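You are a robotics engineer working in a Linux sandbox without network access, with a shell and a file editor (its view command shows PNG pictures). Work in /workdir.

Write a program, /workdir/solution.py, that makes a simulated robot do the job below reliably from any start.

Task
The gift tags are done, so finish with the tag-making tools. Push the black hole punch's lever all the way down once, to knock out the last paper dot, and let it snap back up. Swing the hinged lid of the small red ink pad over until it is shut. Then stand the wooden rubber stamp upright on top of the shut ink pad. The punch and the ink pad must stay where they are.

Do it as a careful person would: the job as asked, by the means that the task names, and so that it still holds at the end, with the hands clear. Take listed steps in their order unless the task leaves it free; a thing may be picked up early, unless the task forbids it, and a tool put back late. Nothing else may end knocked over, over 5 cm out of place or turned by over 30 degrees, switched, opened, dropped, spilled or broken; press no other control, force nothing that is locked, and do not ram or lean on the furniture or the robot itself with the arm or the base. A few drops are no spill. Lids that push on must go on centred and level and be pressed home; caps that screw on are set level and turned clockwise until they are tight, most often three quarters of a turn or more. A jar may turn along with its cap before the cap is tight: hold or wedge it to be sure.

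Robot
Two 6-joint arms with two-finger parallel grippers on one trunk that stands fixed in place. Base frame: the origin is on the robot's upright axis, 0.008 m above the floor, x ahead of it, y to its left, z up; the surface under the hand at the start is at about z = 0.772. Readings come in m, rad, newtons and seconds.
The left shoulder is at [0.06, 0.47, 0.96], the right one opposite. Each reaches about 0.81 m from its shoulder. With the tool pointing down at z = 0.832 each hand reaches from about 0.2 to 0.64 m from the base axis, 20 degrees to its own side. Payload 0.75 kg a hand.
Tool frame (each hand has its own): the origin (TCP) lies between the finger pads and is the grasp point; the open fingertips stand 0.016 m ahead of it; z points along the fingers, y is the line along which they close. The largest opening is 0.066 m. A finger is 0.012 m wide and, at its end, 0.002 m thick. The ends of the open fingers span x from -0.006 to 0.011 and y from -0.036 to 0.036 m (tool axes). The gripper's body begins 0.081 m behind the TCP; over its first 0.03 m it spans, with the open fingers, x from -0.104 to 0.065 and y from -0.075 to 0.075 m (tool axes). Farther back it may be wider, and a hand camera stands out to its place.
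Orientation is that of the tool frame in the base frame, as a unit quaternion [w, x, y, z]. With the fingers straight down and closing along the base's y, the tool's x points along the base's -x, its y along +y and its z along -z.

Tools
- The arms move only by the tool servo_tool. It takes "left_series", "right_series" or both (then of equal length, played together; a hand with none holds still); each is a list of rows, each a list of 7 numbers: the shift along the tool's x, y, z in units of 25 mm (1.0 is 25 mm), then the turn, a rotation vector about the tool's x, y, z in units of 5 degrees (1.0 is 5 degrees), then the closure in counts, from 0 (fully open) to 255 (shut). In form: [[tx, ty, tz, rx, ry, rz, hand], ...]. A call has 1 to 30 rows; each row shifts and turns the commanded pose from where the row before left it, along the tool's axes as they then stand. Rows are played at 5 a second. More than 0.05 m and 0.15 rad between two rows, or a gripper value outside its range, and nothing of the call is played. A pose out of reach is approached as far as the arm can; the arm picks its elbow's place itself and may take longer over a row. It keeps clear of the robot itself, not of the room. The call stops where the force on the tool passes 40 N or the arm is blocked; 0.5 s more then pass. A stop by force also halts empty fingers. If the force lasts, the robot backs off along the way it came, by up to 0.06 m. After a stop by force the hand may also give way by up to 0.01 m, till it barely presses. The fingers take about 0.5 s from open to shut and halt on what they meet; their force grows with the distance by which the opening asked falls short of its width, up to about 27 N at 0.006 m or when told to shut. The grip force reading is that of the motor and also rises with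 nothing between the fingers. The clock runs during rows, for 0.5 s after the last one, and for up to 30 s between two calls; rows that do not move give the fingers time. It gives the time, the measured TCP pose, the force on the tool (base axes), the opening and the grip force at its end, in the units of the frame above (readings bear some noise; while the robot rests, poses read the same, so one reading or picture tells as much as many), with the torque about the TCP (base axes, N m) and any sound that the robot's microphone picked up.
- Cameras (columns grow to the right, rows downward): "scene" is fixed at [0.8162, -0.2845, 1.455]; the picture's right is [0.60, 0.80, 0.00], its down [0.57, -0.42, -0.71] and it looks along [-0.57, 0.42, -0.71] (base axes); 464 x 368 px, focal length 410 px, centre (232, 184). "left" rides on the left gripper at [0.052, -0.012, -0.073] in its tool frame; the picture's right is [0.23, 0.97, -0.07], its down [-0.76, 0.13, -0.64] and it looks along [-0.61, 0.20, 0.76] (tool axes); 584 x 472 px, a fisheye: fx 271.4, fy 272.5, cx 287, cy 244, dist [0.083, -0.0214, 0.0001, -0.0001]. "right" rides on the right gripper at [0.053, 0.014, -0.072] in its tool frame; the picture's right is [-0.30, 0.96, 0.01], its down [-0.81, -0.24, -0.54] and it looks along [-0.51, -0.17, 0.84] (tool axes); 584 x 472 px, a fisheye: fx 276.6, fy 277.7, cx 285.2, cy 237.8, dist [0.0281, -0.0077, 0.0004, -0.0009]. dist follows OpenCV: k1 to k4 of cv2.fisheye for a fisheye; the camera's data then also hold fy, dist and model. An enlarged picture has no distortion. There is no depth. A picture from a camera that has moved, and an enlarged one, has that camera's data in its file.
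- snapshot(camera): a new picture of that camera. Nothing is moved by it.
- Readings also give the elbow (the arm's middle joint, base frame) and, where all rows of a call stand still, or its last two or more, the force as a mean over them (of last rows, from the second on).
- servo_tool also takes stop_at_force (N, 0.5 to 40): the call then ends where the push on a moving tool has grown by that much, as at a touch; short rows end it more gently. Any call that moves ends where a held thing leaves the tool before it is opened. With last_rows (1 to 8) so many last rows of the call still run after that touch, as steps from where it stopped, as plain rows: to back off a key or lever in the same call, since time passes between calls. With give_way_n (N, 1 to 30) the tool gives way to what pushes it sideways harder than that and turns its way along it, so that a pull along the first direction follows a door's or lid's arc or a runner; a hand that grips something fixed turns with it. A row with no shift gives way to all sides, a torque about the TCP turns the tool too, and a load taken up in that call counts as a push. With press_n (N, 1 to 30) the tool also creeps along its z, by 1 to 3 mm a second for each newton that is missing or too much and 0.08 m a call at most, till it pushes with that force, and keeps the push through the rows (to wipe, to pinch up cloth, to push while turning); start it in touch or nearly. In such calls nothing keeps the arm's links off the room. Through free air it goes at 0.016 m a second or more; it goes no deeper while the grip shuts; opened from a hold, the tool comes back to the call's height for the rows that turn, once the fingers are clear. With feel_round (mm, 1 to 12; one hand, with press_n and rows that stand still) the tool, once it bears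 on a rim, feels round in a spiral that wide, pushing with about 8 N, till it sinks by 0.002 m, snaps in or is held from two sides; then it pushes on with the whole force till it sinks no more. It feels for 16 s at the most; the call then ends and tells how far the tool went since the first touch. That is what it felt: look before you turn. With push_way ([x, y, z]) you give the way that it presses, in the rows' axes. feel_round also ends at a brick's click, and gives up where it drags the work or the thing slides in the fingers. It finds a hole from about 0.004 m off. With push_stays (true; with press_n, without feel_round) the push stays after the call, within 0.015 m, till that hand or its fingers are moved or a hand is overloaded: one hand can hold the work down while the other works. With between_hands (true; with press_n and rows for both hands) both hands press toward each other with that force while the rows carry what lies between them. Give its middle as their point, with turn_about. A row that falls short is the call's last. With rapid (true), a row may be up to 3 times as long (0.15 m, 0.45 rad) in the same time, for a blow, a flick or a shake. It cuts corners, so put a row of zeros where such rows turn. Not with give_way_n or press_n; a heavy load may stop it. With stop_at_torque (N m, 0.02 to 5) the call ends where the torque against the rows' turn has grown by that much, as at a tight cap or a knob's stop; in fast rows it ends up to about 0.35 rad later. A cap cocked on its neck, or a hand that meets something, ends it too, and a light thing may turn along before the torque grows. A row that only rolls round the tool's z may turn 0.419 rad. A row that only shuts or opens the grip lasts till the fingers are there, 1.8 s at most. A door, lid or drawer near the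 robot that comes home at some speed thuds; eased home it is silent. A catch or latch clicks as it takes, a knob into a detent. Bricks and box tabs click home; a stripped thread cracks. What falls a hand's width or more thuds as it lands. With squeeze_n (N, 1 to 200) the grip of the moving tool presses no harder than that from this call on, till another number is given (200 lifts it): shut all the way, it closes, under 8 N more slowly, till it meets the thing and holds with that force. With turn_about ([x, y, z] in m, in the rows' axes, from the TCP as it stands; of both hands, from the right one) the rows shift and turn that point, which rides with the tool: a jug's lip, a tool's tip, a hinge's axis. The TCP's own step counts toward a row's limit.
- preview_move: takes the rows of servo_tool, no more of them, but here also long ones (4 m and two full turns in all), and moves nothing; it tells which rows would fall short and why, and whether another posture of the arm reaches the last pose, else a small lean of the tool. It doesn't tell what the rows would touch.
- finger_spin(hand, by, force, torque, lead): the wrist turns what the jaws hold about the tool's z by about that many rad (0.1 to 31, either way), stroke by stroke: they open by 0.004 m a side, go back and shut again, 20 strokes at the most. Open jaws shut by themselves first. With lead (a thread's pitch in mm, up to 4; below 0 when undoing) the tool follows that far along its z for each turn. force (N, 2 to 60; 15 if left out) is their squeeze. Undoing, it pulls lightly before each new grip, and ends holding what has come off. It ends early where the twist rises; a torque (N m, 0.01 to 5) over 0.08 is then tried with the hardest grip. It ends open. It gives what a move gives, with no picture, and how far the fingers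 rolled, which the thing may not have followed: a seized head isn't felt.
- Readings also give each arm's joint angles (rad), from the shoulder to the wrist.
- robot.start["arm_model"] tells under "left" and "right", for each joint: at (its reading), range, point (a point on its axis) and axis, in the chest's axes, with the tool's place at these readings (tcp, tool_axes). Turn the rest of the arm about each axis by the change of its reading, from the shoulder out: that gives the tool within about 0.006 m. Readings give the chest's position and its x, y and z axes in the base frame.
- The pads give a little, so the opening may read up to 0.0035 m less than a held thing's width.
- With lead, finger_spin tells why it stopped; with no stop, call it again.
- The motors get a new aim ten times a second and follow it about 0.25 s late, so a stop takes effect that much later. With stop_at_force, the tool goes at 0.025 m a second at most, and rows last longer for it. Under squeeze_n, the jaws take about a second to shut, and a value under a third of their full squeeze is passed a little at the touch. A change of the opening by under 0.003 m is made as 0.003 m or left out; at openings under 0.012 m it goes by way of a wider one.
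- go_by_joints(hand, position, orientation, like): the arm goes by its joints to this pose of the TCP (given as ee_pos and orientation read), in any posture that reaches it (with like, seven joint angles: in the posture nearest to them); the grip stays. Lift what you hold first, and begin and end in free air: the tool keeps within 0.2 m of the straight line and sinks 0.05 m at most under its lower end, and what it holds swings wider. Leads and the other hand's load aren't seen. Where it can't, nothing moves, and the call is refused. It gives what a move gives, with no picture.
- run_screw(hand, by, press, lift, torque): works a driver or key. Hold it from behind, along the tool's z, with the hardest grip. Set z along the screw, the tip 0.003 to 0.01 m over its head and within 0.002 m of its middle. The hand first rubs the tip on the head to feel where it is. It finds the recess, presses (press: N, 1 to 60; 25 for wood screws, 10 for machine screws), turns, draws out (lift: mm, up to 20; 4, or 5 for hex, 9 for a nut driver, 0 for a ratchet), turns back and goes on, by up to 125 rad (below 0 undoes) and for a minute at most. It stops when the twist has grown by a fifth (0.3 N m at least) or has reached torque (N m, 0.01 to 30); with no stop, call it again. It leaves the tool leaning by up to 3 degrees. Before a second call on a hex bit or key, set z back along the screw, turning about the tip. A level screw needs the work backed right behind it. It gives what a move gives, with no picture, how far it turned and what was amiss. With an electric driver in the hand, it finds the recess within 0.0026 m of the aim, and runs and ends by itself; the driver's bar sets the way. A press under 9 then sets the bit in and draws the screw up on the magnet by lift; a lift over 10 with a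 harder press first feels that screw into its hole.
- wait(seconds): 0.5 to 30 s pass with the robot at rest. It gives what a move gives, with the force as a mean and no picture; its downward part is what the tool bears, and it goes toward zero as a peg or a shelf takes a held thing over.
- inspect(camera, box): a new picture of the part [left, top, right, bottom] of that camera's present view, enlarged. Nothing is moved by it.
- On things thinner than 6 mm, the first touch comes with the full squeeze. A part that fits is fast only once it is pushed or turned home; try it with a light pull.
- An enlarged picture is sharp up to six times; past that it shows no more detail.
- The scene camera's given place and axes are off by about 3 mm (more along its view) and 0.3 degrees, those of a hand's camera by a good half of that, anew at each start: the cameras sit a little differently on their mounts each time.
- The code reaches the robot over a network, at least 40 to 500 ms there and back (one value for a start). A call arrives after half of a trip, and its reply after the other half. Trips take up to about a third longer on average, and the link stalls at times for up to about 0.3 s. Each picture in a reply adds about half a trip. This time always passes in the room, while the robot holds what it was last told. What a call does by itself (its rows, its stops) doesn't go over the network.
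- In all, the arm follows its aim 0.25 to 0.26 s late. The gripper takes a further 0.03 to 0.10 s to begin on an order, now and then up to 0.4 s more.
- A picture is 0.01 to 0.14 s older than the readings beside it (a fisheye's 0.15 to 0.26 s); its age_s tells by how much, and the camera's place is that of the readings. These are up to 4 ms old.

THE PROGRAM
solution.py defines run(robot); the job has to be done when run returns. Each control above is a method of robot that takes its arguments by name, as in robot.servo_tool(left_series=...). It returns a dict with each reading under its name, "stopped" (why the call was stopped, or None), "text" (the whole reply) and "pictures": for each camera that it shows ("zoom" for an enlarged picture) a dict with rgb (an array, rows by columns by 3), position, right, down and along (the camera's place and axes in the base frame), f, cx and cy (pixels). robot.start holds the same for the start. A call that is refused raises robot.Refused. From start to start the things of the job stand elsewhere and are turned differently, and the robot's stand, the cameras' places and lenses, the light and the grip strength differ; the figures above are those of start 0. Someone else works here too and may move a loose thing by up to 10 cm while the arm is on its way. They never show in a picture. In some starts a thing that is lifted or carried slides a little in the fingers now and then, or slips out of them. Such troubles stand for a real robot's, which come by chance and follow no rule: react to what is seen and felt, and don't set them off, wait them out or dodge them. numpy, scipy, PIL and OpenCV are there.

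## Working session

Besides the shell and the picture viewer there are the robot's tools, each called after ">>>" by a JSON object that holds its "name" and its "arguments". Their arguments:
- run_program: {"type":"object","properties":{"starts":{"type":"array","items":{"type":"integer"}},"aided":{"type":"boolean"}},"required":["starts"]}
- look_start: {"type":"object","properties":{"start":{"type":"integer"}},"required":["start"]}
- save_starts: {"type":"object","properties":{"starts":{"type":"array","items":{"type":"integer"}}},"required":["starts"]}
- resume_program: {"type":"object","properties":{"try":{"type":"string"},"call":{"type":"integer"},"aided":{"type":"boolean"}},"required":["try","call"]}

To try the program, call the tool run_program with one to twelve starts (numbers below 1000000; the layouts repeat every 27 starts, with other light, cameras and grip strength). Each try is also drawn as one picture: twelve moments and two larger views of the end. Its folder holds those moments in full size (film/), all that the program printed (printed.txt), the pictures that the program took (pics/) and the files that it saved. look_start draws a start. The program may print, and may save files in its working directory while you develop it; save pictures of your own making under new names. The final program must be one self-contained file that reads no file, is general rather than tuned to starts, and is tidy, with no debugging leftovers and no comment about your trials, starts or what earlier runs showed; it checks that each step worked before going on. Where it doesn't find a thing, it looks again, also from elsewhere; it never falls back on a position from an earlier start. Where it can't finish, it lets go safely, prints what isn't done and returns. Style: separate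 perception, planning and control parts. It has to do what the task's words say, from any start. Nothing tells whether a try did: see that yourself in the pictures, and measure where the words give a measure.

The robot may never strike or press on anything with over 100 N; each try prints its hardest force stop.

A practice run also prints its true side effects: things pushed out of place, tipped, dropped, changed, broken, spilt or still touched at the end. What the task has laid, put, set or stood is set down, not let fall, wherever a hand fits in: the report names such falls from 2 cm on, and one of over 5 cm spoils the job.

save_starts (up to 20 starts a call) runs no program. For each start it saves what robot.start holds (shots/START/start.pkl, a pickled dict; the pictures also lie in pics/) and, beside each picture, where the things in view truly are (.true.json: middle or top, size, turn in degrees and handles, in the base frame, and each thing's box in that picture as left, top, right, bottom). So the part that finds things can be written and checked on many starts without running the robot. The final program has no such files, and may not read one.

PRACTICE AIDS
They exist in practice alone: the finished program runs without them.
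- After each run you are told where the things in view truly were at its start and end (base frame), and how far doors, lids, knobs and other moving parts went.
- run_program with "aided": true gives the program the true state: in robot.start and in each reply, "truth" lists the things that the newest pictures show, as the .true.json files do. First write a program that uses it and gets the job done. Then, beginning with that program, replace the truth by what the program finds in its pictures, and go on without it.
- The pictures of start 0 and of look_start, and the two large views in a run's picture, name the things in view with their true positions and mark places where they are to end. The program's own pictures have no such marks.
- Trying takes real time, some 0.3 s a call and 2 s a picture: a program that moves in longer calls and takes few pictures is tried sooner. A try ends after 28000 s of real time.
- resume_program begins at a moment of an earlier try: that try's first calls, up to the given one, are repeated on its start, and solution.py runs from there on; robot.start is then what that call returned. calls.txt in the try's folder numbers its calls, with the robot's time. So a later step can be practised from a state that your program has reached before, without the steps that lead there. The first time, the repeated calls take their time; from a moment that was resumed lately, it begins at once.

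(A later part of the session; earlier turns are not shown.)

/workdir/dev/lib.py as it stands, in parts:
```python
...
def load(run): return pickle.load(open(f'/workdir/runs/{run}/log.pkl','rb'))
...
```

```bash
cd /workdir && cat dev/mk.sh dev/rec.py dev/dbg.py dev/lib.py && cat src/00_geometry.py src/10_robot.py
```

```text
cd /workdir; cat src/[0-5]*.py "$@" dev/rec.py > solution.py


import pickle as _pickle, time as _time, traceback as _tb
_LOG = []
def note(*a):
    _LOG.append(('note', a, None))
class _Rec:
    def __init__(s, robot):
        s._r = robot; s.start = robot.start; s.Refused = robot.Refused
        _LOG.append(('start', {}, robot.start))
    def __getattr__(s, name):
        f = getattr(s._r, name)
        def call(**k):
            try: r = f(**k)
            except s.Refused as e:
                _LOG.append((name, k, {'refused': str(e)})); raise
            _LOG.append((name, k, r)); return r
        return call
_run = run
def run(robot):
    try: _run(_Rec(robot))
    finally: _pickle.dump(_LOG, open('log.pkl', 'wb'))

def _wrap(cls, name, fn):
    old = getattr(cls, name)
    def new(self, *a, **k):
        r = old(self, *a, **k); fn(self, r, *a, **k); return r
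    setattr(cls, name, new)
_wrap(Job, 'glide', lambda j, r, arm, poses, *a, **k: note('glide', arm.side, poses[-1], j.eyes.hand_pose(arm), arm.push))
_wrap(Job, 'approach', lambda j, r, kind, plan: note('plan', kind.NAME, [(m.arm.side, round(m.merit, 2), m.path.args) if isinstance(m, Move) else m for m in r], {k.NAME: (t.pose, t.size, t.swing) for k, t in j.things.items()}))
_wrap(Arm, 'follow', lambda a, r, *x, **k: note('follow', a.side, a.shortfall(), a.push))
_wrap(Eyes, 'fix', lambda e, r, v, arm, q: note('fix', arm.side, len(r[0]) if r else 0))
for _n in ('survey', 'press_lever', 'swing_lid', 'shut_lid', 'move_stamp'):
    _wrap(Job, _n, lambda j, r, *a, _n=_n: note('done', _n, {k.NAME: (t.pose, t.size, t.swing) for k, t in j.things.items()}))
import glob,pickle,sys,time,json
for f in sorted(glob.glob('/workdir/src/*.py')): exec(compile(open(f).read(),f,'exec'))
np.set_printoptions(precision=2,suppress=True,linewidth=190)
def load(run): return pickle.load(open(f'/workdir/runs/{run}/log.pkl','rb'))
class FakeRobot:
    def __init__(s,start): s.start=start
def truth(st):
    T={}
    for c in ['scene','left','right']:
        for t in json.load(open(f'/workdir/shots/{st}/pics/000_{c}.true.json'))['things']: T[t['name']]=t
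    return T
def tile(ims,cols,size=None,out='/workdir/v/a.png'):
    ims=[cv2.resize(i,size or ims[0].shape[1::-1],interpolation=cv2.INTER_AREA) for i in ims]
    ims=[i if i.ndim==3 else np.dstack([i]*3) for i in ims]
    while len(ims)%cols: ims.append(ims[0]*0)
    cv2.imwrite(out,np.vstack([np.hstack(ims[i:i+cols]) for i in range(0,len(ims),cols)])[:,:,::-1])
def crop(e,th,cue=None,n=200,zoom=1.4,extra=()):
    v=getattr(e,'view',e); P=[v.project(s) for s in th.solids()]
    A=np.vstack(P);c=(A.max(0)+A.min(0))/2;S=n/(np.ptp(A,axis=0).max()*zoom)
    src=v.rgb if cue is None else np.dstack([(getattr(e,cue)*127+128).astype(np.uint8)]*3)
    im=cv2.warpAffine(src,np.c_[np.eye(2)*S,n/2-c*S],(n,n),flags=cv2.INTER_CUBIC)
    for q in P: cv2.polylines(im,[cv2.convexHull(np.round((q-c)*S+n/2).astype(np.int32))],True,(0,255,0),1)
    for q in extra: cv2.polylines(im,[cv2.convexHull(np.round((v.project(q)-c)*S+n/2).astype(np.int32))],True,(255,255,0),1)
    return im
def true_things(st):
    T=truth(st); z=T['rubber stamp']['foot_top_z'][0]; out={}
    for kind,tn in((Punch,'hole punch'),(Pad,'red ink pad'),(Stamp,'rubber stamp')):
        t=T.get(tn,{'centre':[.482,.23],'yaw':-39}); out[kind]=kind(frame(turn(np.radians(t['yaw'])*UP),[*t['centre'][:2],z]))
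    return z,out
def arms_of(st):
    start=pickle.load(open(f'/workdir/shots/{st}/start.pkl','rb')); return [Arm(FakeRobot(start),s) for s in SIDES]
class Replay:
    class Refused(Exception): pass
    def __init__(s,run): s.L=[l for l in load(run) if l[0]!='note']; s.start=s.L[0][2]; s.i=0
    def __getattr__(s,name):
        def call(**k):
            s.i+=1
            if s.i>=len(s.L) or s.L[s.i][0]!=name: raise StopIteration(f'replay diverged at {s.i}')
            r=s.L[s.i][2]
            if 'refused' in r: raise s.Refused(r['refused'])
            return r
        return call
"""Press the hole punch, shut the ink pad, and stand the rubber stamp on it.

The scene camera gives a map of the table's grain. Every picture of a hand camera
is matched against that map, which tells where the hand truly is. The things are
found by fitting simple solids to the pictures, moves are planned in joint space
round those solids, and each step is checked by camera before the next one.
"""
import itertools
from dataclasses import dataclass, replace
from functools import cached_property, lru_cache, partial

import cv2
import numpy as np
from scipy.optimize import least_squares
from scipy.spatial import ConvexHull
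from scipy.spatial.transform import Rotation

# ======================================================================================
# Geometry
# ======================================================================================

SIDES = {"left": 1.0, "right": -1.0}
UP = np.array([0.0, 0.0, 1.0])
FINGERS_DOWN = np.diag([-1.0, 1.0, -1.0])


class Trouble(Exception):
    """A step cannot go on the way it was planned."""


def turn(vector):
    """The rotation matrix of a rotation vector."""
    return cv2.Rodrigues(np.array(vector, float))[0]


def turn_vector(matrix):
    return Rotation.from_matrix(matrix).as_rotvec()


def frame(rotation, position):
    pose = np.eye(4)
    pose[:3, :3] = rotation
    pose[:3, 3] = position
    return pose


def inverse(pose):
    return frame(pose[:3, :3].T, -pose[:3, :3].T @ pose[:3, 3])


def carry(pose, points):
    """Points given in the axes of a pose, in the axes that the pose is given in."""
    return np.asarray(points) @ pose[:3, :3].T + pose[:3, 3]


def shifted(pose, shift):
    return frame(pose[:3, :3], pose[:3, 3] + shift)


def nudged(pose, twist):
    """The pose shifted by twist[:3] and turned about its own origin by twist[3:]."""
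    return frame(turn(twist[3:]) @ pose[:3, :3], pose[:3, 3] + twist[:3])


def twist_between(first, second):
    return np.r_[second[:3, 3] - first[:3, 3], turn_vector(second[:3, :3] @ first[:3, :3].T)]


def level(angle):
    """The level unit vector at this angle from the base's x."""
    return np.array([np.cos(angle), np.sin(angle), 0.0])


def bearing(vector):
    return np.arctan2(vector[1], vector[0])


def wrapped(angle, period=2 * np.pi):
    return (angle + period / 2) % period - period / 2


def upright(rotation, own_axis):
    """The rotation tipped just so far that one of its own axes points up."""
    axis = rotation @ own_axis
    across = np.cross(axis, UP)
    return turn(across / (np.linalg.norm(across) + 1e-12) * np.arctan2(np.linalg.norm(across), axis[2])) @ rotation


def tool_axes(heading, lean, roll=0.0):
    """Fingers that point down, tipped by lean towards heading and rolled about their length."""
    return turn(heading * UP) @ turn([0, -lean, 0]) @ FINGERS_DOWN @ turn([0, 0, roll])


def tool_at(axes, own_point, place):
    """The tool pose with these axes that has one of the tool's own points at this place."""
    return frame(axes, place - axes @ own_point)


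def block(xs, ys, zs):
    return np.array(list(itertools.product(xs, ys, zs)), float)


def rounded_block(half_width, ys, zs, radius):
    """A block with rounded upright edges."""
    arc = radius * np.array([[0.0, 1.0], [0.3, 0.3], [1.0, 0.0]])
    return np.vstack([block((x - half_width, half_width - x), (ys[0] + y, ys[1] - y), zs) for x, y in arc])


def lathed(*profile):
    """A round solid from pairs of height and radius."""
    return np.array([radius * level(angle) + height * UP
                     for height, radius in profile for angle in np.arange(16) * np.pi / 8])


def hinged(pivot, angle):
    """The motion that turns by this angle about a line along x through the pivot."""
    rotation = turn([angle, 0, 0])
    return frame(rotation, pivot - rotation @ pivot)


def climb(score, start, steps, halvings):
    """Pattern search for the parameters with the highest score."""
    best, steps = np.array(start, float), np.array(steps, float)
    top = score(best)
    for _ in range(halvings + 1):
        for _ in range(12):
            before = best
            for step in np.diag(steps)[steps > 0]:
                for trial in (best + step, best - step):
                    value = score(trial)
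                    if value > top:
                        best, top = trial, value
                        break
            if best is before:
                break
            value = score(2 * best - before)
            if value > top:
                best, top = 2 * best - before, value
        steps = steps / 2
    return best, top


# ======================================================================================
# The robot's build
# ======================================================================================

MOVING_JOINTS = [0, 1, 3, 4, 5, 6]
FULL_OPENING = 0.066
OPEN, SHUT = 0, 255
SHUT_TIP = block((-0.0013, 0.0088), (-0.002, 0.002), [0.016])
TABLE_GUESS = 0.78
PLATFORM = block((-0.25, 0.18), (-0.62, 0.62), (0.70, 0.835))


def fingertip(sign, opening):
    """The middle of one finger's end, in tool axes."""
    return np.array([0.0037, sign * opening / 2, 0.016])


def finger_solid(sign, opening):
    corners = np.vstack([block((-0.0013, 0.0088), (0.0, 0.0015), [0.016]),
                         block((-0.014, 0.018), (0.0035, 0.020), [-0.020]),
                         block((-0.027, 0.028), (0.007, 0.029), [-0.052]),
                         block((-0.022, 0.022), (0.008, 0.030), [-0.081])])
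    return (corners + [0, opening / 2, 0]) * [1, sign, 1]


def hand_solids(opening):
    """Convex parts of a hand in tool axes: fingers, rail, motor, housing, camera, wrist."""
    return [finger_solid(1, opening), finger_solid(-1, opening),
            block((-0.022, 0.030), (-0.076, 0.076), (-0.108, -0.081)),
            block((-0.060, 0.022), (-0.028, 0.028), (-0.142, -0.106)),
            block((-0.106, -0.056), (-0.024, 0.024), (-0.142, -0.093)),
            block((0.020, 0.072), (-0.030, 0.030), (-0.095, -0.064)),
            block((-0.030, 0.030), (-0.030, 0.030), (-0.225, -0.142))]


def edge_points(corners, spacing):
    """Points along the edges of a convex solid."""
    hull = ConvexHull(corners)
    pairs = {tuple(sorted(pair)) for face in hull.simplices
             for pair in itertools.combinations(face, 2)}
    lines = [np.linspace(corners[a], corners[b],
                         int(np.linalg.norm(corners[a] - corners[b]) / spacing) + 2)[1:-1]
             for a, b in pairs]
    return np.vstack([corners[hull.vertices]] + lines)


class Linkage:
    """The kinematics of one arm, as its motors read them."""

    REACH = 0.592

    def __init__(self, start, side):
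        model = start["arm_model"][side]
        chest = frame(np.array(start["chest axes"]).T, start["chest position"])
        self.zero = np.array(model["at"])[MOVING_JOINTS]
        self.limits = np.array(model["range"])[MOVING_JOINTS]
        self.points = carry(chest, np.array(model["point"])[MOVING_JOINTS])
        axes = np.array(model["axis"])[MOVING_JOINTS] @ chest[:3, :3].T
        self.axes = axes / np.linalg.norm(axes, axis=1, keepdims=True)
        tool = chest @ frame(np.array(model["tool_axes"]).T, model["tcp"])
        self.tool = frame(turn(turn_vector(tool[:3, :3])), tool[:3, 3])
        self.sign = SIDES[side]
        self.shoulder = self.points[1]
        self.wrist_length = np.linalg.norm(self.tool[:3, 3] - self.points[4])

    def chain(self, joints):
        """The tool's pose, and a point and the direction of each joint's axis."""
        moved, points, axes = np.eye(4), np.empty((6, 3)), np.empty((6, 3))
        for i, angle in enumerate(joints - self.zero):
            points[i], axes[i] = carry(moved, self.points[i]), moved[:3, :3] @ self.axes[i]
            rotation = turn(self.axes[i] * angle)
            moved = moved @ frame(rotation, self.points[i] - rotation @ self.points[i])
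        return moved @ self.tool, points, axes

    def pose(self, joints):
        return self.chain(joints)[0]

    def pose_and_jacobian(self, joints):
        pose, points, axes = self.chain(joints)
        return pose, np.vstack([np.cross(axes, pose[:3, 3] - points).T, axes.T])

    def gravity(self, joints):
        """Roughly the torque of the arm's own weight at each joint, in N m."""
        pose, points, axes = self.chain(joints)
        middles = np.vstack([(points[:5] + points[1:]) / 2, carry(pose, [-0.01, 0, -0.09])])
        weights = -9.81 * np.array([0.0, 0.8, 0.32, 0.41, 0.12, 0.7])
        levers = [weights[i:] @ (middles[i:] - points[i]) for i in range(6)]
        return np.sum(np.cross(levers, UP) * axes, axis=1)

    def stretch(self, pose):
        """How far the wrist is from the shoulder when the tool has this pose."""
        return np.linalg.norm(pose[:3, 3] - self.wrist_length * pose[:3, 2] - self.shoulder)

    def rough_posture(self, pose):
        """An elbow-up posture from which the exact one for a pose can be sought."""
        heading = bearing(pose[:3, 3] - self.wrist_length * pose[:3, 2] - self.shoulder)
        joints = np.array([-self.sign * heading, 0.5, 1.4, 0.0, 1.1, 0.0])
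        rolled = self.pose(joints)[:3, :3].T @ pose[:3, :3]
        joints[5] = -self.sign * np.arctan2(rolled[1, 0] - rolled[0, 1], rolled[0, 0] + rolled[1, 1])
        return joints

    def solve(self, pose, near=None):
        """The joint angles for a pose, or None where the arm cannot take it with ease."""
        if self.stretch(pose) > self.REACH:
            return None
        joints = self.rough_posture(pose) if near is None else np.array(near)
        for _ in range(25):
            now, jacobian = self.pose_and_jacobian(joints)
            error = twist_between(now, pose)
            if np.abs(error).max() < 2e-5:
                inside = np.all(joints > self.limits[:, 0] + 0.07) and np.all(joints < self.limits[:, 1] - 0.07)
                return joints if inside and joints[4] > 0.12 else None
            step = jacobian.T @ np.linalg.solve(jacobian @ jacobian.T + 1e-5 * np.eye(6), error)
            joints = joints + step * min(1.0, 0.5 / np.abs(step).max())
        return None

    def solids(self, joints, opening, pose):
        """Convex parts that cover the whole arm, with its hand at this pose."""
        points = self.chain(joints)[1]
        girth = block(*[(-0.04, 0.04)] * 3)
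        links = [np.vstack([points[a] + girth, points[b] + girth]) for a, b in ((1, 2), (2, 4))]
        return links + [carry(pose, solid) for solid in hand_solids(opening)]
```

```bash
cd /workdir && cat src/20_views.py src/22_calib.py src/24_cues.py; bash dev/mk.sh dev/dbg.py
```

```text
# ======================================================================================
# Perception: cameras, the table map, and where the hands truly are
# ======================================================================================

def blur(image, sigma):
    return cv2.GaussianBlur(image, (0, 0), sigma)


def sample(image, pixels):
    """The image's values at these pixel positions; zero outside it."""
    return cv2.remap(image, pixels.astype(np.float32), None, cv2.INTER_LINEAR)


def log_grey(rgb):
    return np.log(cv2.cvtColor(rgb, cv2.COLOR_RGB2GRAY).astype(np.float32) + 20)


class View:
    """One picture with its camera; `shown` marks the pixels that the robot does not hide."""

    def __init__(self, picture):
        self.rgb = np.ascontiguousarray(picture["rgb"], np.uint8)
        self.focal = np.array([picture["f"], picture.get("fy", picture["f"])])
        self.centre = np.array([picture["cx"], picture["cy"]]) - 0.5
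        self.lens = np.array(picture["dist"]) if picture.get("model") == "fisheye" else None
        axes = np.array([picture["right"], picture["down"], picture["along"]]).T
        self.pose = frame(turn(turn_vector(axes)), picture["position"])
        self.shown = np.ones(self.rgb.shape[:2], np.uint8)
        if self.lens is not None:
            self.shown[np.linalg.norm(self.pixels() - self.centre, axis=-1) > self.shown.shape[1] / 2] = 0

    def bent(self, angle):
        """The fisheye's picture radius, in focal lengths, of a ray at this angle from its axis."""
        square = np.minimum(angle, 1.5) ** 2
        k1, k2, k3, k4 = self.lens
        return angle * (1 + square * (k1 + square * (k2 + square * (k3 + square * k4))))

    def project(self, points, pose=None):
        pose = self.pose if pose is None else pose
        seen = (points - pose[:3, 3]) @ pose[:3, :3]
        if self.lens is None:
            gain = 1 / np.maximum(seen[..., 2], 0.02)
        else:
            radius = np.hypot(seen[..., 0], seen[..., 1]) + 1e-12
            gain = self.bent(np.arctan2(radius, seen[..., 2])) / radius
        return self.centre + self.focal * seen[..., :2] * gain[..., None]

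    def pixels(self):
        return np.moveaxis(np.indices(self.shown.shape)[::-1], 0, -1)

    def on_plane(self, pixels, height):
        """Where the rays of these pixels meet a level plane; far away if they do not."""
        flat = (pixels - self.centre) / self.focal
        ahead = np.ones(flat.shape[:-1])
        if self.lens is not None:
            angles = np.linspace(0, 1.5, 200)
            radius = np.linalg.norm(flat, axis=-1) + 1e-9
            ahead = radius / np.tan(np.interp(radius, self.bent(angles), angles))
        rays = np.concatenate([flat, ahead[..., None]], axis=-1) @ self.pose[:3, :3].T
        return self.pose[:3, 3] + rays * ((height - self.pose[2, 3]) / np.minimum(rays[..., 2:], -1e-3))

    def hide(self, solids, margin=0):
        for solid in solids:
            outline = cv2.convexHull(np.round(self.project(solid)).astype(np.int32))
            cv2.fillConvexPoly(self.shown, outline, 0)
            if margin:
                cv2.polylines(self.shown, [outline], True, 0, 2 * margin)

    def flattened(self, cells):
        """The picture laid onto a grid of points, and which of them it shows."""
        pixels = self.project(cells)
        return sample(self.rgb, pixels), sample(self.shown * np.uint8(255), pixels) == 255


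def stitched(picture, tiles, zoom):
    """One enlarged view of a pinhole picture's whole field, from enlarged parts of it."""
    lens = {key: zoom * picture[key] for key in ("f", "fy", "cx", "cy") if key in picture}
    whole = View({**picture, **lens, "rgb": cv2.resize(View(picture).rgb, None, fx=zoom, fy=zoom)})
    points = carry(whole.pose, np.dstack([(whole.pixels() - whole.centre) / whole.focal, whole.shown]))
    parts = [tile.flattened(points) for tile in tiles]
    exposures = np.array([np.median((image[seen] + 1.0) / (whole.rgb[seen] + 1.0)) for image, seen in parts])
    whole.shown[:] = 0
    for (image, seen), exposure in zip(parts, exposures / exposures.min()):
        whole.rgb[seen], whole.shown[seen] = image[seen] / exposure, 1
    return whole


def grain(rgb, valid):
    """A picture's fine pattern, at even contrast."""
    weight = valid.astype(np.float32)
    grey = log_grey(rgb) * weight
    fine, coarse = (blur(grey, sigma) / (blur(weight, sigma) + 1e-6) for sigma in (1, 3))
    band = (fine - coarse) * weight
    return band / np.sqrt(blur(band * band, 4) + 0.015 ** 2)


def agreement(first, second, sigma):
    """Near 1 where two patterns are locally alike, near 0 where they differ or are blank."""
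    return 2 * blur(first * second, sigma) / (blur(first ** 2 + second ** 2, sigma) + 0.2)


def match_patches(first, valid, second, half, reach, stride, least):
    """Rows of (row, column) in the first pattern and (row, column) of its like in the second."""
    usable = cv2.erode(valid.astype(np.uint8), np.ones((2 * half - 3,) * 2, np.uint8))
    padded = cv2.copyMakeBorder(second, reach, reach, reach, reach, cv2.BORDER_CONSTANT, value=0)
    matches = []
    for i in range(half, first.shape[0] - half, stride):
        for j in range(half, first.shape[1] - half, stride):
            patch = first[i - half:i + half + 1, j - half:j + half + 1]
            if not usable[i, j] or patch.std() < 0.4:
                continue
            window = padded[i - half:i + half + 1 + 2 * reach, j - half:j + half + 1 + 2 * reach]
            likeness = cv2.matchTemplate(window, patch, cv2.TM_CCOEFF_NORMED)
            _, peak, _, (b, a) = cv2.minMaxLoc(likeness)
            if peak > least and 0 < a < 2 * reach and 0 < b < 2 * reach:
                before = np.array([likeness[a - 1, b], likeness[a, b - 1]])
                after = np.array([likeness[a + 1, b], likeness[a, b + 1]])
                between = 0.5 * (before - after) / (before + after - 2 * peak - 1e-6)
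                matches.append([i, j, *(between + [i + a - reach, j + b - reach])])
    return np.array(matches).reshape(-1, 4)


class TableMap:
    """The table top seen from above, in 1 mm cells. Its axes are the base's as the
    scene camera has them, and all places of things and hands are given in them."""

    CORNER, CELL, SHAPE = np.array([0.20, -0.48]), 0.001, (560, 940)

    def __init__(self, height, scene_view):
        self.height = height
        self.cells = self.places(np.moveaxis(np.indices(self.SHAPE), 0, -1))
        self.grain, self.known = self.pattern(scene_view)
        self.votes, self.summed, self.extent = np.zeros((3,) + self.SHAPE, np.float32)

    def places(self, indices):
        flat = self.CORNER + self.CELL * indices
        return np.concatenate([flat, np.full(flat.shape[:-1] + (1,), self.height)], axis=-1)

    def pattern(self, view):
        """The grain that a picture shows on the table, and where it shows any."""
        image, seen = view.flattened(self.cells)
        if view.lens is not None:
            away = self.cells - view.pose[:3, 3]
            seen &= np.einsum("ijk,ijk->ij", away, away) < 0.8 * (view.pose[2, 3] - self.height)
        return grain(image, seen), seen

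    def merge(self, views):
        """Keep the grain on which pictures from different places agree: the bare table's."""
        layers = [self.pattern(view)[0] for view in views]
        for first, second in itertools.combinations(layers, 2):
            votes = np.maximum(agreement(first, second, 4) - 0.55, 0)
            self.votes += votes
            self.summed += votes * (first + second) / 2
        self.known = cv2.morphologyEx((self.votes > 0).astype(np.uint8), cv2.MORPH_OPEN, np.ones((7, 7))) > 0
        self.grain = self.summed / (self.votes + 1e-6) * self.known
        wide = cv2.morphologyEx(self.known.astype(np.uint8), cv2.MORPH_OPEN, np.ones((31, 31)), borderValue=0)
        if wide.any():
            cv2.fillConvexPoly(self.extent, cv2.convexHull(cv2.findNonZero(wide)), 1)

    def cover(self, view):
        """For each pixel: -1 where it shows bare table, 1 where something hides the table;
        and whether it has the table behind it at all."""
        pattern, seen = self.pattern(view)
        foreign = np.clip((0.38 - agreement(pattern, self.grain, 2.5)) / 0.15, -1, 1)
        busy = cv2.morphologyEx(blur(pattern ** 2, 2.5), cv2.MORPH_OPEN, np.ones((11, 11)))
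        foreign = np.where(self.known, foreign, np.clip((0.4 - busy) / 0.2, 0.1, 1)) * seen
        indices = (view.on_plane(view.pixels(), self.height)[..., :2] - self.CORNER) / self.CELL
        both = sample(np.dstack([foreign, self.extent]).astype(np.float32), np.clip(indices[..., ::-1], -9, 9999))
        return both[..., 0], both[..., 1] > 0.5

    def locate(self, view):
        """Correct a hand view's pose by the table's grain. Gives the matched pixels and
        places, or None, with the pose as it was, where too little of the table is seen."""
        guess = view.pose
        for rough in (True, False, False):
            pattern, seen = self.pattern(view)
            seen &= self.known
            if rough:
                matches = 2 * match_patches(cv2.pyrDown(pattern), seen[::2, ::2], cv2.pyrDown(self.grain),
                                            half=10, reach=26, stride=8, least=0.42)
            else:
                matches = match_patches(pattern, seen, self.grain, half=12, reach=5, stride=13, least=0.55)
            if len(matches) >= 12:
                _, agreeing = cv2.findHomography(matches[:, :2], matches[:, 2:], cv2.RANSAC, 3.0 if rough else 1.2)
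                matches = matches[agreeing.ravel() > 0]
            if len(matches) < (12 if rough else 25):
                if rough:
                    continue
                view.pose = guess
                return None
            pixels, places = view.project(self.places(matches[:, :2])), self.places(matches[:, 2:])
            view.pose = resect(view, pixels, places)[0]
        return pixels, places


def resect(view, pixels, places):
    """The camera pose that best shows these places at these pixels, and what is left over."""
    fit = least_squares(lambda twist: (view.project(places, nudged(view.pose, twist)) - pixels).ravel(),
                        np.zeros(6), loss="soft_l1", f_scale=0.5, x_scale=0.01)
    return nudged(view.pose, fit.x), fit.fun


def finger_outline():
    """Short steps along the outline that the open fingers' ends show to their own camera."""
    corners = np.array([[0.0135, 0.0468, -0.010], [0.0088, 0.0338, 0.016], [0.0088, 0.033, 0.016],
                        [-0.0013, 0.033, 0.016], [-0.014, 0.0365, -0.020]])
    shares = np.linspace(0.08, 0.92, 16)[:, None, None] + np.array([0.0, 0.01])[:, None]
    steps = []
    for sign, first in itertools.product((1, -1), (0, 2, 3)):
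        start, end = (corners[first:first + 2] * [1, sign, 1])[::sign]
        steps.append(start + (end - start) * shares)
    return np.concatenate(steps)


def true_mount(views, mount):
    """A hand camera's pose on its tool, corrected by where its pictures show the fingertips."""
    steps = finger_outline()
    along = np.diff(views[0].project(steps, mount), axis=1)[:, 0]
    inward = along[:, ::-1] * [1, -1] / np.linalg.norm(along, axis=1, keepdims=True)
    greys = [blur(log_grey(view.rgb), 0.6) for view in views]

    def sharpness(shifts):
        pixels = views[0].project(steps[None, :, 0] - shifts[:, None], mount)
        total = 0
        for grey in greys:
            outside, edge, inside = (sample(grey, pixels + depth * inward) for depth in (-1.3, 1.3, 5))
            total += np.tanh(np.abs(outside - edge) / 0.3) - 0.3 * np.tanh(np.abs(edge - inside) / 0.3)
        return total.mean(axis=1)

    shifts = block(*[np.linspace(-0.006, 0.006, 21)] * 3)
    best, _ = climb(lambda shift: sharpness(shift[None])[0], shifts[np.argmax(sharpness(shifts))], [0.0003] * 3, 2)
    return shifted(mount, best)


def level_scene_camera(scene, height, sightings):
    """The small turn of the scene camera about the table's middle that makes the table
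    flat and level for all hand views. Sightings are (view, pixels, places)."""
    middle = frame(np.eye(3), [0.45, 0.0, height])

    def correction(tilt):
        return middle @ frame(turn([*tilt, 0.0]), 0.0) @ inverse(middle)

    def misfit(values):
        change = correction(values[:2])
        eye = carry(change, scene.pose[:3, 3])
        parts = [values[:2] / 0.005]
        for (view, pixels, places), twist in zip(sightings, values[2:].reshape(-1, 6)):
            rays = carry(change, places) - eye
            on_table = eye + rays * ((height - eye[2]) / rays[:, 2:])
            parts.append((view.project(on_table, nudged(view.pose, twist)) - pixels).ravel() / 0.3)
        return np.concatenate(parts)

    fit = least_squares(misfit, np.zeros(2 + 6 * len(sightings)), loss="soft_l1", x_scale=0.01, max_nfev=15)
    return correction(fit.x[:2])


class Calibration:
    """A running estimate of how the hands' true poses differ from the read ones.

    Both arms share the map's shift, turn and scale against the base. Each has its own
    joint offsets, joint bending, a slow drift, and what is left of its camera's mount error.
    """

    MIDDLE = np.array([0.45, 0.0, 0.78])
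    SHARED = [0.005] * 3 + [0.002, 0.002, 0.006] + [0.02]
    OFFSETS = [0.01, 0.01, 0.01, 0.03, 0.03, 0.05]
    BENDING = [0.001, 0.001, 0.002, 0.008, 0.008, 0.001]
    DRIFT = [0.0003] * 3 + [0.001] * 3
    MOUNT = [0.0004] * 3 + [0.003] * 3
    NOISE = [0.0003] * 3 + [0.0015] * 3

    def __init__(self, eye):
        self.eye = eye
        spread = np.array(self.SHARED + 2 * (self.OFFSETS + self.BENDING + self.DRIFT + self.MOUNT))
        self.state, self.covariance = np.zeros(len(spread)), np.diag(spread ** 2)

    @property
    def scale(self):
        """How much too large the map is."""
        return 1 + self.state[6]

    @staticmethod
    def first_column(linkage):
        return 7 if linkage.sign > 0 else 31

    def effects(self, linkage, joints):
        """The read tool pose, and how each unknown moves the true one away from it."""
        pose, jacobian = linkage.pose_and_jacobian(joints)
        effect = np.zeros((6, len(self.state)))
        effect[:, :6] = np.eye(6)
        effect[:3, 3:6] = np.cross(np.eye(3), pose[:3, 3] - self.MIDDLE).T
        effect[:3, 6] = pose[:3, 3] - self.eye
        first = self.first_column(linkage)
        effect[:, first:first + 18] = np.hstack([jacobian, jacobian * linkage.gravity(joints), np.eye(6)])
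        return pose, effect

    def true_pose(self, linkage, joints):
        pose, effect = self.effects(linkage, joints)
        return nudged(pose, effect @ self.state)

    def joints_for(self, linkage, pose, near):
        """The joint readings, close to the given ones, at which the tool truly has this pose."""
        for _ in range(4):
            jacobian = linkage.pose_and_jacobian(near)[1]
            error = twist_between(self.true_pose(linkage, near), pose)
            near = near + jacobian.T @ np.linalg.solve(jacobian @ jacobian.T + 1e-5 * np.eye(6), error)
        if np.abs(error).max() > 0.002:
            raise Trouble("a pose on the way is out of the arm's reach")
        return near

    def learn(self, linkage, joints, seen_pose):
        """Take in a tool pose that the hand's camera has measured, unless it is far-fetched."""
        pose, effect = self.effects(linkage, joints)
        drift = self.first_column(linkage) + 12 + np.arange(6)
        effect[:, drift + 6] = np.kron(np.eye(2), pose[:3, :3])
        self.covariance[drift, drift] += np.square(self.DRIFT)
        surprise = twist_between(pose, seen_pose) - effect @ self.state
        weight = np.linalg.inv(effect @ self.covariance @ effect.T + np.diag(np.square(self.NOISE)))
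        if surprise @ weight @ surprise > 400:
            return False
        gain = self.covariance @ effect.T @ weight
        self.state = self.state + gain @ surprise
        self.covariance = self.covariance - gain @ effect @ self.covariance
        return True


# ======================================================================================
# Perception: the things
# ======================================================================================

class Evidence:
    """What each pixel of a view says for (up to 1) or against (down to -1) a kind of thing."""

    def __init__(self, view, table):
        self.view, self.table = view, table
        cover, over_table = table.cover(view)
        self.telling = view.shown * over_table
        self.cover = self.graded(cover)

    def graded(self, values):
        return (np.clip(values, -1, 1) * self.telling).astype(np.float32)

    @cached_property
    def colour(self):
        """Red over green, red over blue, and brightness, as logarithms against the table's."""
        logs = np.log(blur(self.view.rgb.astype(np.float32), 0.6) + 12)
        green, tints = logs[..., 1], logs[..., :1] - logs[..., 1:]
        bare = self.cover < -0.5
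        if bare.sum() < 500:
            bare[:] = True
        table = np.column_stack([green[bare], tints[bare]])[::5]
        shades = np.array([np.median(part, axis=0) for part in np.array_split(table[table[:, 0].argsort()], 10)])[4:]
        return [tints[..., i] - np.interp(green, shades[:, 0], shades[:, i + 1]) for i in (0, 1)] + [green - shades[0, 0]]

    @cached_property
    def red(self):
        over_green, over_blue, _ = self.colour
        return self.graded((np.minimum(over_green, over_blue + 0.1) - 0.42) / 0.1)

    @cached_property
    def wood(self):
        over_green, over_blue, brightness = self.colour
        least = np.interp(self.view.rgb[..., 0], [60, 170, 245], [0.30, 0.22, 0.07])
        least += 0.3 * np.clip(0.1 - brightness, 0, 0.6)
        warm = np.clip(np.minimum((over_blue / least - 1) / 0.3, (0.55 - over_green) / 0.1), -1, 1)
        glaring = np.where(self.view.rgb.min(axis=2) > 200, 0.5 * self.cover, -1)
        return self.graded(np.maximum(warm, glaring))

    @cached_property
    def black(self):
        over_green, over_blue, brightness = self.colour
        return self.graded(np.minimum.reduce([self.cover, (0.75 - brightness) / 0.2, (0.4 - over_green) / 0.1,
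                                              (0.65 - over_blue) / 0.1]))

    @cached_property
    def edges(self):
        """The squares and product of the picture's slopes, against those round about."""
        logs = blur(np.log(self.view.rgb.astype(np.float32) + 20), 0.8)
        across, down = (cv2.Sobel(logs, cv2.CV_32F, *order, scale=0.125) for order in ((1, 0), (0, 1)))
        tensor = np.dstack([(a * b).mean(axis=2) for a, b in ((across, across), (across, down), (down, down))])
        usual = blur(tensor[..., 0] + tensor[..., 2], 4) + 0.012 ** 2
        return tensor * (self.view.shown / usual)[..., None]

    def judge(self, layers, with_edges=False):
        """Paint (cue, solid) layers into the view, one over the other. Gives the cues' sum
        over them, their area, the part of it that is shown, and how well they lie on edges."""
        outlines = [cv2.convexHull(self.view.project(solid).astype(np.float32))[:, 0] for _, solid in layers]
        corners = np.vstack(outlines)
        size = np.array(self.view.shown.shape[::-1])
        low = np.clip(corners.min(axis=0) - 3, 0, size).astype(int)
        high = np.clip(corners.max(axis=0) + 4, 0, size).astype(int)
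        if np.any(high <= low) or np.ptp(corners) > 4000:
            return 0.0, 1.0, 0.0, 0.0
        window = np.s_[low[1]:high[1], low[0]:high[0]]
        cues = sorted({cue for cue, _ in layers})
        painted = np.zeros((high - low)[::-1], np.uint8)
        for (cue, _), outline in zip(layers, outlines):
            cv2.fillConvexPoly(painted, np.round((outline - low) * 16).astype(np.int32), 1 + cues.index(cue), shift=4)
        total = sum(float(getattr(self, cue)[window][painted == 1 + i].sum()) for i, cue in enumerate(cues))
        area = max(cv2.countNonZero(painted), 1, *map(cv2.contourArea, outlines))
        shown = cv2.countNonZero(painted * self.telling[window])
        return total, area, shown, self.outline_support(outlines, painted, low) if with_edges else 0.0

    def outline_support(self, outlines, painted, low):
        starts = np.vstack(outlines)
        sides = np.vstack([np.roll(outline, -1, axis=0) for outline in outlines]) - starts
        lengths = np.linalg.norm(sides, axis=1) + 1e-6
        ends = np.cumsum(lengths)
        stations = (np.arange(400) + 0.5) * ends[-1] / 400
        side = np.searchsorted(ends, stations)
        along = (sides / lengths[:, None])[side]
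        pixels = (starts[side] + along * (stations - ends[side] + lengths[side])[:, None])[None]
        borders = cv2.morphologyEx(painted, cv2.MORPH_GRADIENT, np.ones((3, 3), np.uint8))
        outer = sample(borders, pixels - low)[0] > 0
        xx, xy, yy = sample(self.edges, pixels)[0].T
        lengthwise = np.abs(xx * along[:, 0] ** 2 + 2 * xy * along[:, 0] * along[:, 1] + yy * along[:, 1] ** 2)
        support = np.clip(np.sqrt(np.abs(xx + yy - lengthwise)) - 1.5 * np.sqrt(lengthwise), -0.2, 2.5)
        return float(support[outer].sum() / max(outer.sum(), 1))
```

>>> {"name": "run_program", "arguments": {"starts": [0,1,2]}}

```text
start 0: the program ran to its end; ended at 226 s after 101 calls; force stops 0; side effects: none; picture: runs/012_start0/film.png
truly, at the start (base frame, m): hole punch lever middle [0.469, 0.212, 0.826], turned to -0.0 degrees (shut 0.0, open 16.0); ink pad lid middle [0.375, 0.037, 0.783], turned to -0.0 degrees (shut 0.0, open 180.0); rubber stamp middle [0.566, -0.07, 0.811], turned 119.0 degrees; red ink pad middle [0.423, 0.008, 0.78], turned 58.0 degrees; hole punch middle [0.478, 0.217, 0.79], turned -63.0 degrees; fox card middle [0.625, -0.076, 0.773], turned -68.0 degrees; paper hat cutout middle [0.614, 0.007, 0.773], turned 100.0 degrees; frosted paper sprig middle [0.654, -0.069, 0.772], turned 47.0 degrees; paper deer cutout middle [0.678, -0.087, 0.773], turned 25.0 degrees; plywood sledge shape middle [0.659, 0.022, 0.775], turned 71.0 degrees; paper baubles cutout middle [0.675, -0.012, 0.774], turned -129.0 degrees; paper poinsettia middle [0.661, 0.025, 0.772], turned 64.0 degrees; foam tape roll middle [0.645, 0.089, 0.777], turned -88.0 degrees; paper snowball cutout middle [0.693, 0.0, 0.773],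 turned 13.0 degrees
truly, at the end (base frame, m): hole punch lever middle [0.469, 0.212, 0.826], turned to -0.0 degrees (shut 0.0, open 16.0); ink pad lid middle [0.423, 0.008, 0.787], turned to 180.0 degrees (shut 0.0, open 180.0); rubber stamp middle [0.425, 0.006, 0.828], turned 59.0 degrees; red ink pad middle [0.424, 0.007, 0.78], turned 58.0 degrees; hole punch middle [0.478, 0.217, 0.79], turned -63.0 degrees
truly, parts that move: hole punch lever turns from 0 (shut) to 16 (open) degrees: -0 at the start, -0 to 16 on the way, -0 at the end; ink pad lid turns from 0 (shut) to 180 (open) degrees: -0 at the start, -0 to 180 on the way, 180 at the end
Done: the punch was pressed once, and the stamp stands on the shut ink pad.

start 1: the program ran to its end; ended at 262 s after 102 calls; force stops 0; side effects: none; picture: runs/012_start1/film.png
truly, at the start (base frame, m): hole punch lever middle [0.425, 0.182, 0.84], turned to -0.0 degrees (shut 0.0, open 16.0); ink pad lid middle [0.417, -0.065, 0.793], turned to -0.0 degrees (shut 0.0, open 180.0); rubber stamp middle [0.345, -0.027, 0.821], turned 75.0 degrees; red ink pad middle [0.441, -0.116, 0.79], turned 26.0 degrees; hole punch middle [0.43, 0.191, 0.801], turned -32.0 degrees; foam tape roll middle [0.596, 0.065, 0.787], turned -89.0 degrees; fox card middle [0.556, -0.071, 0.783], turned -78.0 degrees; greeting card middle [0.573, 0.228, 0.783], turned -89.0 degrees; paper hat cutout middle [0.578, -0.026, 0.783], turned 61.0 degrees; plywood sledge shape middle [0.609, -0.002, 0.785], turned 70.0 degrees; paper poinsettia middle [0.612, 0.001, 0.783], turned 64.0 degrees; paper poinsettia middle [0.628, 0.017, 0.783], turned -14.0 degrees; frosted paper sprig middle [0.603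, -0.094, 0.783], turned 46.0 degrees; paper baubles cutout middle [0.625, -0.037, 0.784], turned -130.0 degrees; paper deer cutout middle [0.626, -0.112, 0.783], turned 24.0 degrees; paper poinsettia middle [0.643, -0.004, 0.783], turned -1.0 degrees
truly, at the end (base frame, m): hole punch lever middle [0.425, 0.182, 0.84], turned to -0.0 degrees (shut 0.0, open 16.0); ink pad lid middle [0.442, -0.116, 0.798], turned to 180.0 degrees (shut 0.0, open 180.0); rubber stamp middle [0.442, -0.117, 0.839], turned -152.0 degrees; red ink pad middle [0.442, -0.117, 0.79], turned 25.0 degrees; hole punch middle [0.43, 0.191, 0.801], turned -32.0 degrees; greeting card middle [0.574, 0.228, 0.783], turned -89.0 degrees; clear wrapper middle [0.591, -0.423, 0.788], its own corners [[0.557, -0.42, 0.783], [0.565, -0.444, 0.783], [0.624, -0.42, 0.783], [0.619, -0.405, 0.783]], 72% lying open; patterned paper sheet middle [0.591, 0.41, 0.783], its own corners [[0.53, 0.479, 0.783], [0.523, 0.349, 0.783], [0.652, 0.342, 0.783], [0.659, 0.472, 0.783]], 100% lying open
truly, parts that move: hole punch lever turns from 0 (shut) to 16 (open) degrees: -0 at the start, -0 to 16 on the way, -0 at the end; ink pad lid turns from 0 (shut) to 180 (open) degrees: -0 at the start, -0 to 180 on the way, 180 at the end
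Done: the punch was pressed once, and the stamp stands on the shut ink pad.

start 2: the program ran to its end; ended at 218 s after 93 calls; force stops 0; side effects: none; picture: runs/012_start2/film.png
truly, at the start (base frame, m): hole punch lever middle [0.503, 0.187, 0.829], turned to -0.0 degrees (shut 0.0, open 16.0); ink pad lid middle [0.284, 0.037, 0.784], turned to -0.0 degrees (shut 0.0, open 180.0); rubber stamp middle [0.57, -0.218, 0.813], turned -174.0 degrees; red ink pad middle [0.332, 0.008, 0.782], turned 59.0 degrees; fox card middle [0.582, -0.157, 0.774], turned 152.0 degrees; paper hat cutout middle [0.613, -0.037, 0.775], turned 82.0 degrees; frosted paper sprig middle [0.645, -0.121, 0.774], turned 41.0 degrees; paper deer cutout middle [0.666, -0.141, 0.775], turned 19.0 degrees; plywood sledge shape middle [0.659, -0.03, 0.776], turned 65.0 degrees; paper baubles cutout middle [0.672, -0.066, 0.775], turned -135.0 degrees; paper poinsettia middle [0.662, -0.027, 0.774], turned 58.0 degrees; foam tape roll middle [0.653, 0.038, 0.779], turned -95.0 degrees; hole punch middle [0.512, 0.189, 0.792], turned -79.0 degrees; paper poinsettia middle [0.68, -0.013, 0.775], turned -19.0 degrees; paper poinsettia middle [0.693, -0.036, 0.774], turned -6.0 degrees
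truly, at the end (base frame, m): hole punch lever middle [0.503, 0.187, 0.829], turned to -0.0 degrees (shut 0.0, open 16.0); ink pad lid middle [0.331, 0.009, 0.789], turned to 180.0 degrees (shut 0.0, open 180.0); rubber stamp middle [0.332, 0.009, 0.83], turned -115.0 degrees; red ink pad middle [0.332, 0.008, 0.782], turned 62.0 degrees; hole punch middle [0.513, 0.189, 0.792], turned -79.0 degrees; fox card middle [0.582, -0.157, 0.774], turned 152.0 degrees
truly, parts that move: hole punch lever turns from 0 (shut) to 16 (open) degrees: -0 at the start, -0 to 15.5 on the way, -0 at the end; ink pad lid turns from 0 (shut) to 180 (open) degrees: -0 at the start, -0 to 180 on the way, 180 at the end
Done: the punch was pressed once, and the stamp stands on the shut ink pad.
```

View /workdir/runs/012_start2/film.png

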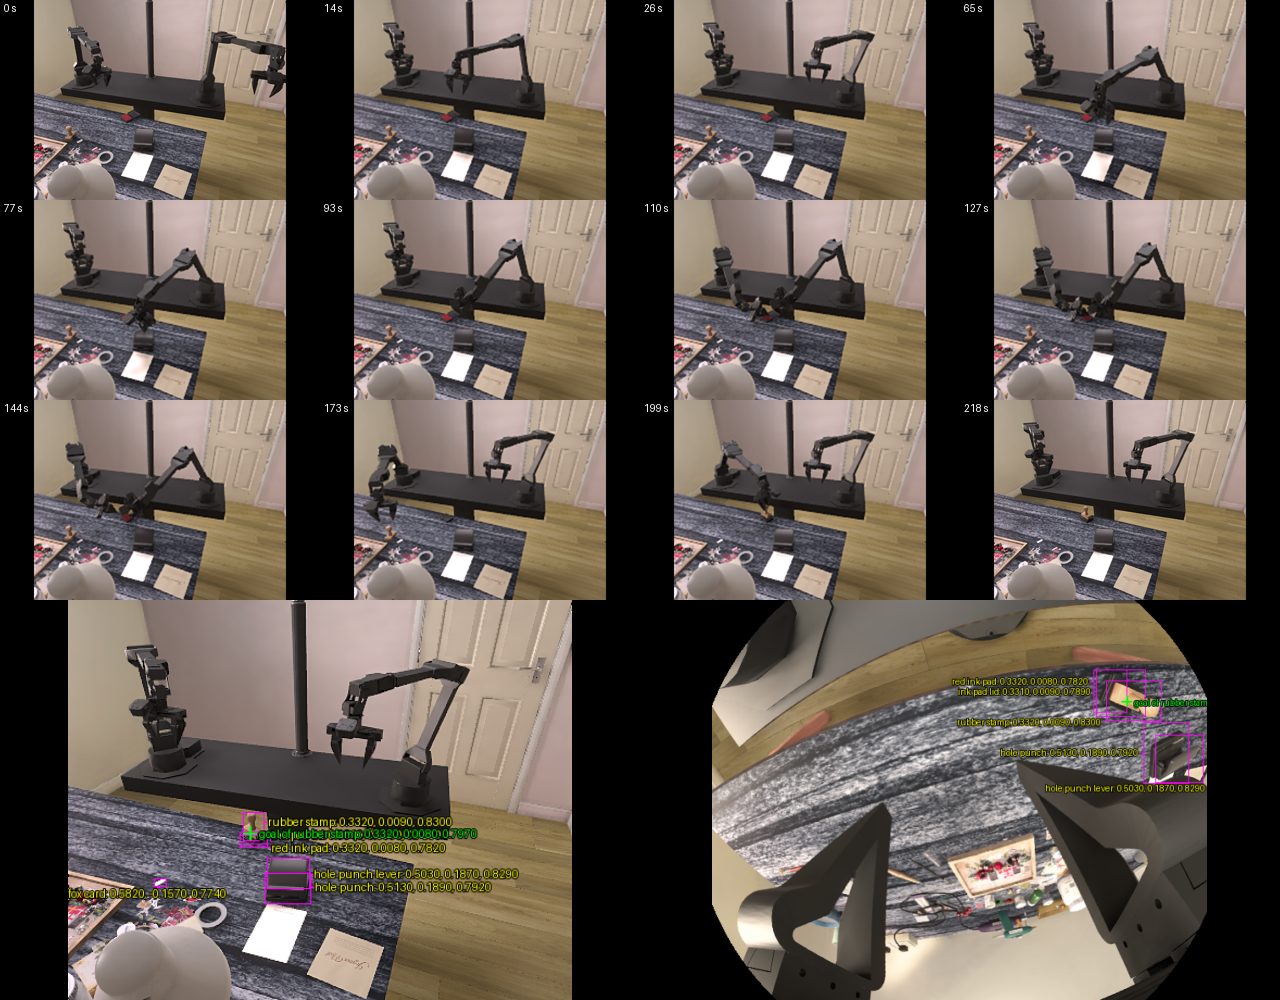

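```bash
cd /workdir && cat > dev/tl.py <<'E'
import sys; sys.path.insert(0,'/workdir/dev')
from lib import *
def timeline(run,a=0,b=9999):
    L=load(run); i=0
    for k,l in enumerate(L):
        if l[0]=='note':
            if a<=i<=b+1:
                n=l[1]
                if n[0]=='follow': print(f'   short {n[2]*1000} push {n[3]:.0f}',end='')
                elif n[0]=='fix': print(f'   fix {n[2]}',end='')
                elif n[0]=='done': print(f'\n== {n[1]}',end='')
                elif n[0]=='plan': print(f'\n== plan {n[1]}',[m[:2] for m in n[2] if isinstance(m,tuple)],end='')
                elif n[0]!='glide': print('  ',n,end='')
            continue
        if a<=i<=b and l[0]!='start':
            r=l[2]
            if 'refused' in r: print(f'\n{i} {l[0]} REFUSED {r["refused"]}',end='')
            elif l[0] in('servo_tool','go_by_joints'):
                s=l[1].get('hand') or [x[:-7] for x in l[1] if x.endswith('series')][0]
                f=np.array(r.get(s+'_mean force',r[s+'_force']))
                snd=[x for x in r['text'].split('\n') if 'heard' in x]
                print(f'\n{i} t{r["t"]:.0f} {s[0]} n{len(l[1].get(s+"_series",[]))} z{r[s+"_ee_pos"][2]*1000:.1f} F{np.round(f).astype(int)} w{r[s+"_grip_width"]*1000:.0f}',r['stopped'] or '',*snd,end='')
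            else: print(f'\n{i} {l[0]} {l[1].get("camera")}',end='')
        i+=1
    print()
if __name__=='__main__': timeline(sys.argv[1],*map(int,sys.argv[2:]))
E
python dev/tl.py 012_start2 22
```

```text
22 inspect scene   fix 650   fix 449   fix 456   fix 843   fix 480   fix 513   fix 648   fix 449   fix 457   fix 833   fix 476   fix 503   fix 658   fix 458   fix 467   fix 841   fix 484   fix 514
== survey
23 t65 l n16 z917.5 F[-18  12  -4] w66    short [-1.38  1.27 -0.58] push 0
24 snapshot left
25 inspect scene   fix 357
26 inspect scene
== plan hole punch [('left', np.float64(-0.0))]
27 t69 l n3 z917.6 F[-7  4  1] w0 
28 t72 l n9 z865.3 F[ 3 -3  6] w0    short [ 0.53 -0.11 -0.28] push 0
29 t75 l n13 z844.5 F[ 0 -1 20] w0    short [ 1.66  1.43 -5.66] push 8
30 t77 l n4 z841.6 F[-6  3 18] w0    short [ 2.46  1.73 -2.76] push 11
31 t78 l n4 z841.4 F[-15   9  18] w0    short [ 2.56  1.83 -2.56] push 14
32 t80 l n4 z840.5 F[-16  12  19] w0  heard: thud   short [ 2.76  1.73 -1.66] push 17
33 t82 l n8 z918.8 F[-1 -1 -8] w0    short [-0.92 -0.43 -1.87] push 0
34 t84 l n3 z919.5 F[ 2 -2 -7] w66 
== press_lever
35 snapshot left
36 inspect scene   fix 360
37 t93 l n17 z882.0 F[-9  9  4] w66    short [0.38 0.42 0.31] push 0
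38 snapshot left
39 inspect scene   fix 203
40 inspect scene
== plan ink pad [('left', np.float64(-0.62)), ('right', np.float64(-1.89))]
41 t97 r n3 z1038.9 F[9 7 2] w0 
42 t102 r n23 z857.0 F[-11  -9   5] w0    short [ 0.05  0.74 -1.21] push 0
43 snapshot right   fix 136
44 t105 r n9 z812.4 F[ -8 -10   6] w0    short [ 1.01 -0.24 -0.73] push 0
45 t107 r n5 z804.6 F[ -9 -11   6] w0    short [ 1.11  0.12 -0.88] push 0
46 t110 r n8 z803.0 F[-11 -11  18] w0    short [ 0.51 -1.08  0.72] push 19
47 t111 r n4 z802.9 F[ -9 -11  22] w0    short [ 0.41 -1.18  0.82] push 22
48 t113 r n4 z802.9 F[-10 -11  24] w0    short [ 0.31 -1.28  0.82] push 25
49 t114 r n4 z802.9 F[-5 -8 26] w0    short [ 0.31 -1.28  0.82] push 28
50 t118 l n12 z822.8 F[-7  7  6] w66    short [ 1.52  0.07 -1.24] push 0
51 t119 l n4 z820.7 F[-9  7  6] w66    short [ 0.12 -0.83  0.86] push 0
52 snapshot left
53 inspect scene   fix 70
54 t122 l n5 z813.3 F[-9  7  6] w66    short [-0.29 -0.27  0.31] push 0
55 t127 l n18 z846.3 F[  1   2 -12] w66    short [-2.77 -2.8   1.94] push 0
56 t129 r n6 z803.2 F[-3 -4  3] w0    short [ 1.01 -2.38  0.52] push 0
57 t133 r n15 z804.9 F[-8 -8  5] w0    short [-0.99  0.31 -0.97] push 0
58 t135 r n6 z803.4 F[-12 -10  12] w0    short [-1.09  0.21  0.53] push 10
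59 t140 l n21 z861.2 F[-12  10   2] w66    short [0.62 0.09 0.81] push 0
60 t141 r n4 z803.6 F[-6 -5  4] w0    short [-1.09 -0.19  0.33] push 0
61 t144 r n10 z846.4 F[ 13  11 -10] w0    short [-0.01  0.59 -1.68] push 0
62 t150 r n23 z1038.9 F[9 8 4] w0    short [0.6 0.9 1.1] push 0
63 t152 r n3 z1038.9 F[-1  0  1] w66 
64 t156 l n16 z830.3 F[-11  10   6] w66    short [ 0.16  0.26 -0.08] push 0
65 t158 l n4 z828.9 F[-8  8  5] w66    short [-0.25  0.46 -0.17] push 0
66 t160 l n4 z828.4 F[-11   9   7] w66    short [-0.45  0.65 -1.17] push 0
67 t163 l n11 z901.7 F[-1  0 -8] w66    short [-0.08  0.41 -1.95] push 0
== swing_lid
68 snapshot left
69 inspect scene   fix 338
== shut_lid
70 t169 l n17 z1038.8 F[ 8 -8  2] w66    short [0.5 0.7 1.2] push 0
71 t173 r n18 z902.7 F[-17  -7  -1] w66    short [-0.5   0.85 -0.8 ] push 0
72 snapshot right
73 inspect scene   fix 318
74 inspect scene
== plan rubber stamp [('right', np.float64(-0.16))]
75 t179 r n12 z838.3 F[3 2 6] w66    short [-0.19  1.18 -0.76] push 0
76 t181 r n3 z835.3 F[-8 -3  3] w25 
77 t188 r n30 z867.6 F[13 14 -6] w25 
78 t192 r n19 z867.0 F[ -8 -12   2] w25    short [2.37 1.47 0.12] push 0
79 snapshot right
80 inspect scene   fix 266
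81 t196 r n6 z858.4 F[-1 -1  4] w25    short [2.09 1.65 0.27] push 0
82 t198 r n4 z856.1 F[ -6 -12   1] w25    short [1.49 2.25 2.57] push 0
83 t199 r n4 z857.5 F[-10 -19  -1] w25    short [0.99 1.25 1.17] push 0
84 t201 r n5 z850.7 F[2 4 5] w25    short [0.8  0.95 0.99] push 0
85 t203 r n4 z850.0 F[4 6 8] w25    short [ 0.4   0.52 -0.8 ] push 0
86 t204 r n4 z849.8 F[ 4  7 11] w25    short [ 0.1  -0.21 -3.09] push 0
87 t206 r n4 z851.4 F[ 9 16 -6] w25    short [ 0.3 -0.3 -1.6] push 0
88 t208 r n3 z852.8 F[ 5  8 -7] w66 
89 t211 r n11 z919.1 F[ 1  0 -9] w66    short [ 0.78 -0.25 -3.76] push 0
90 snapshot right
91 inspect scene   fix 517
== move_stamp
92 t217 r n21 z1040.2 F[ 7 10  3] w66    short [-0.3  1.1 -0.2] push 0
93 inspect scene
```

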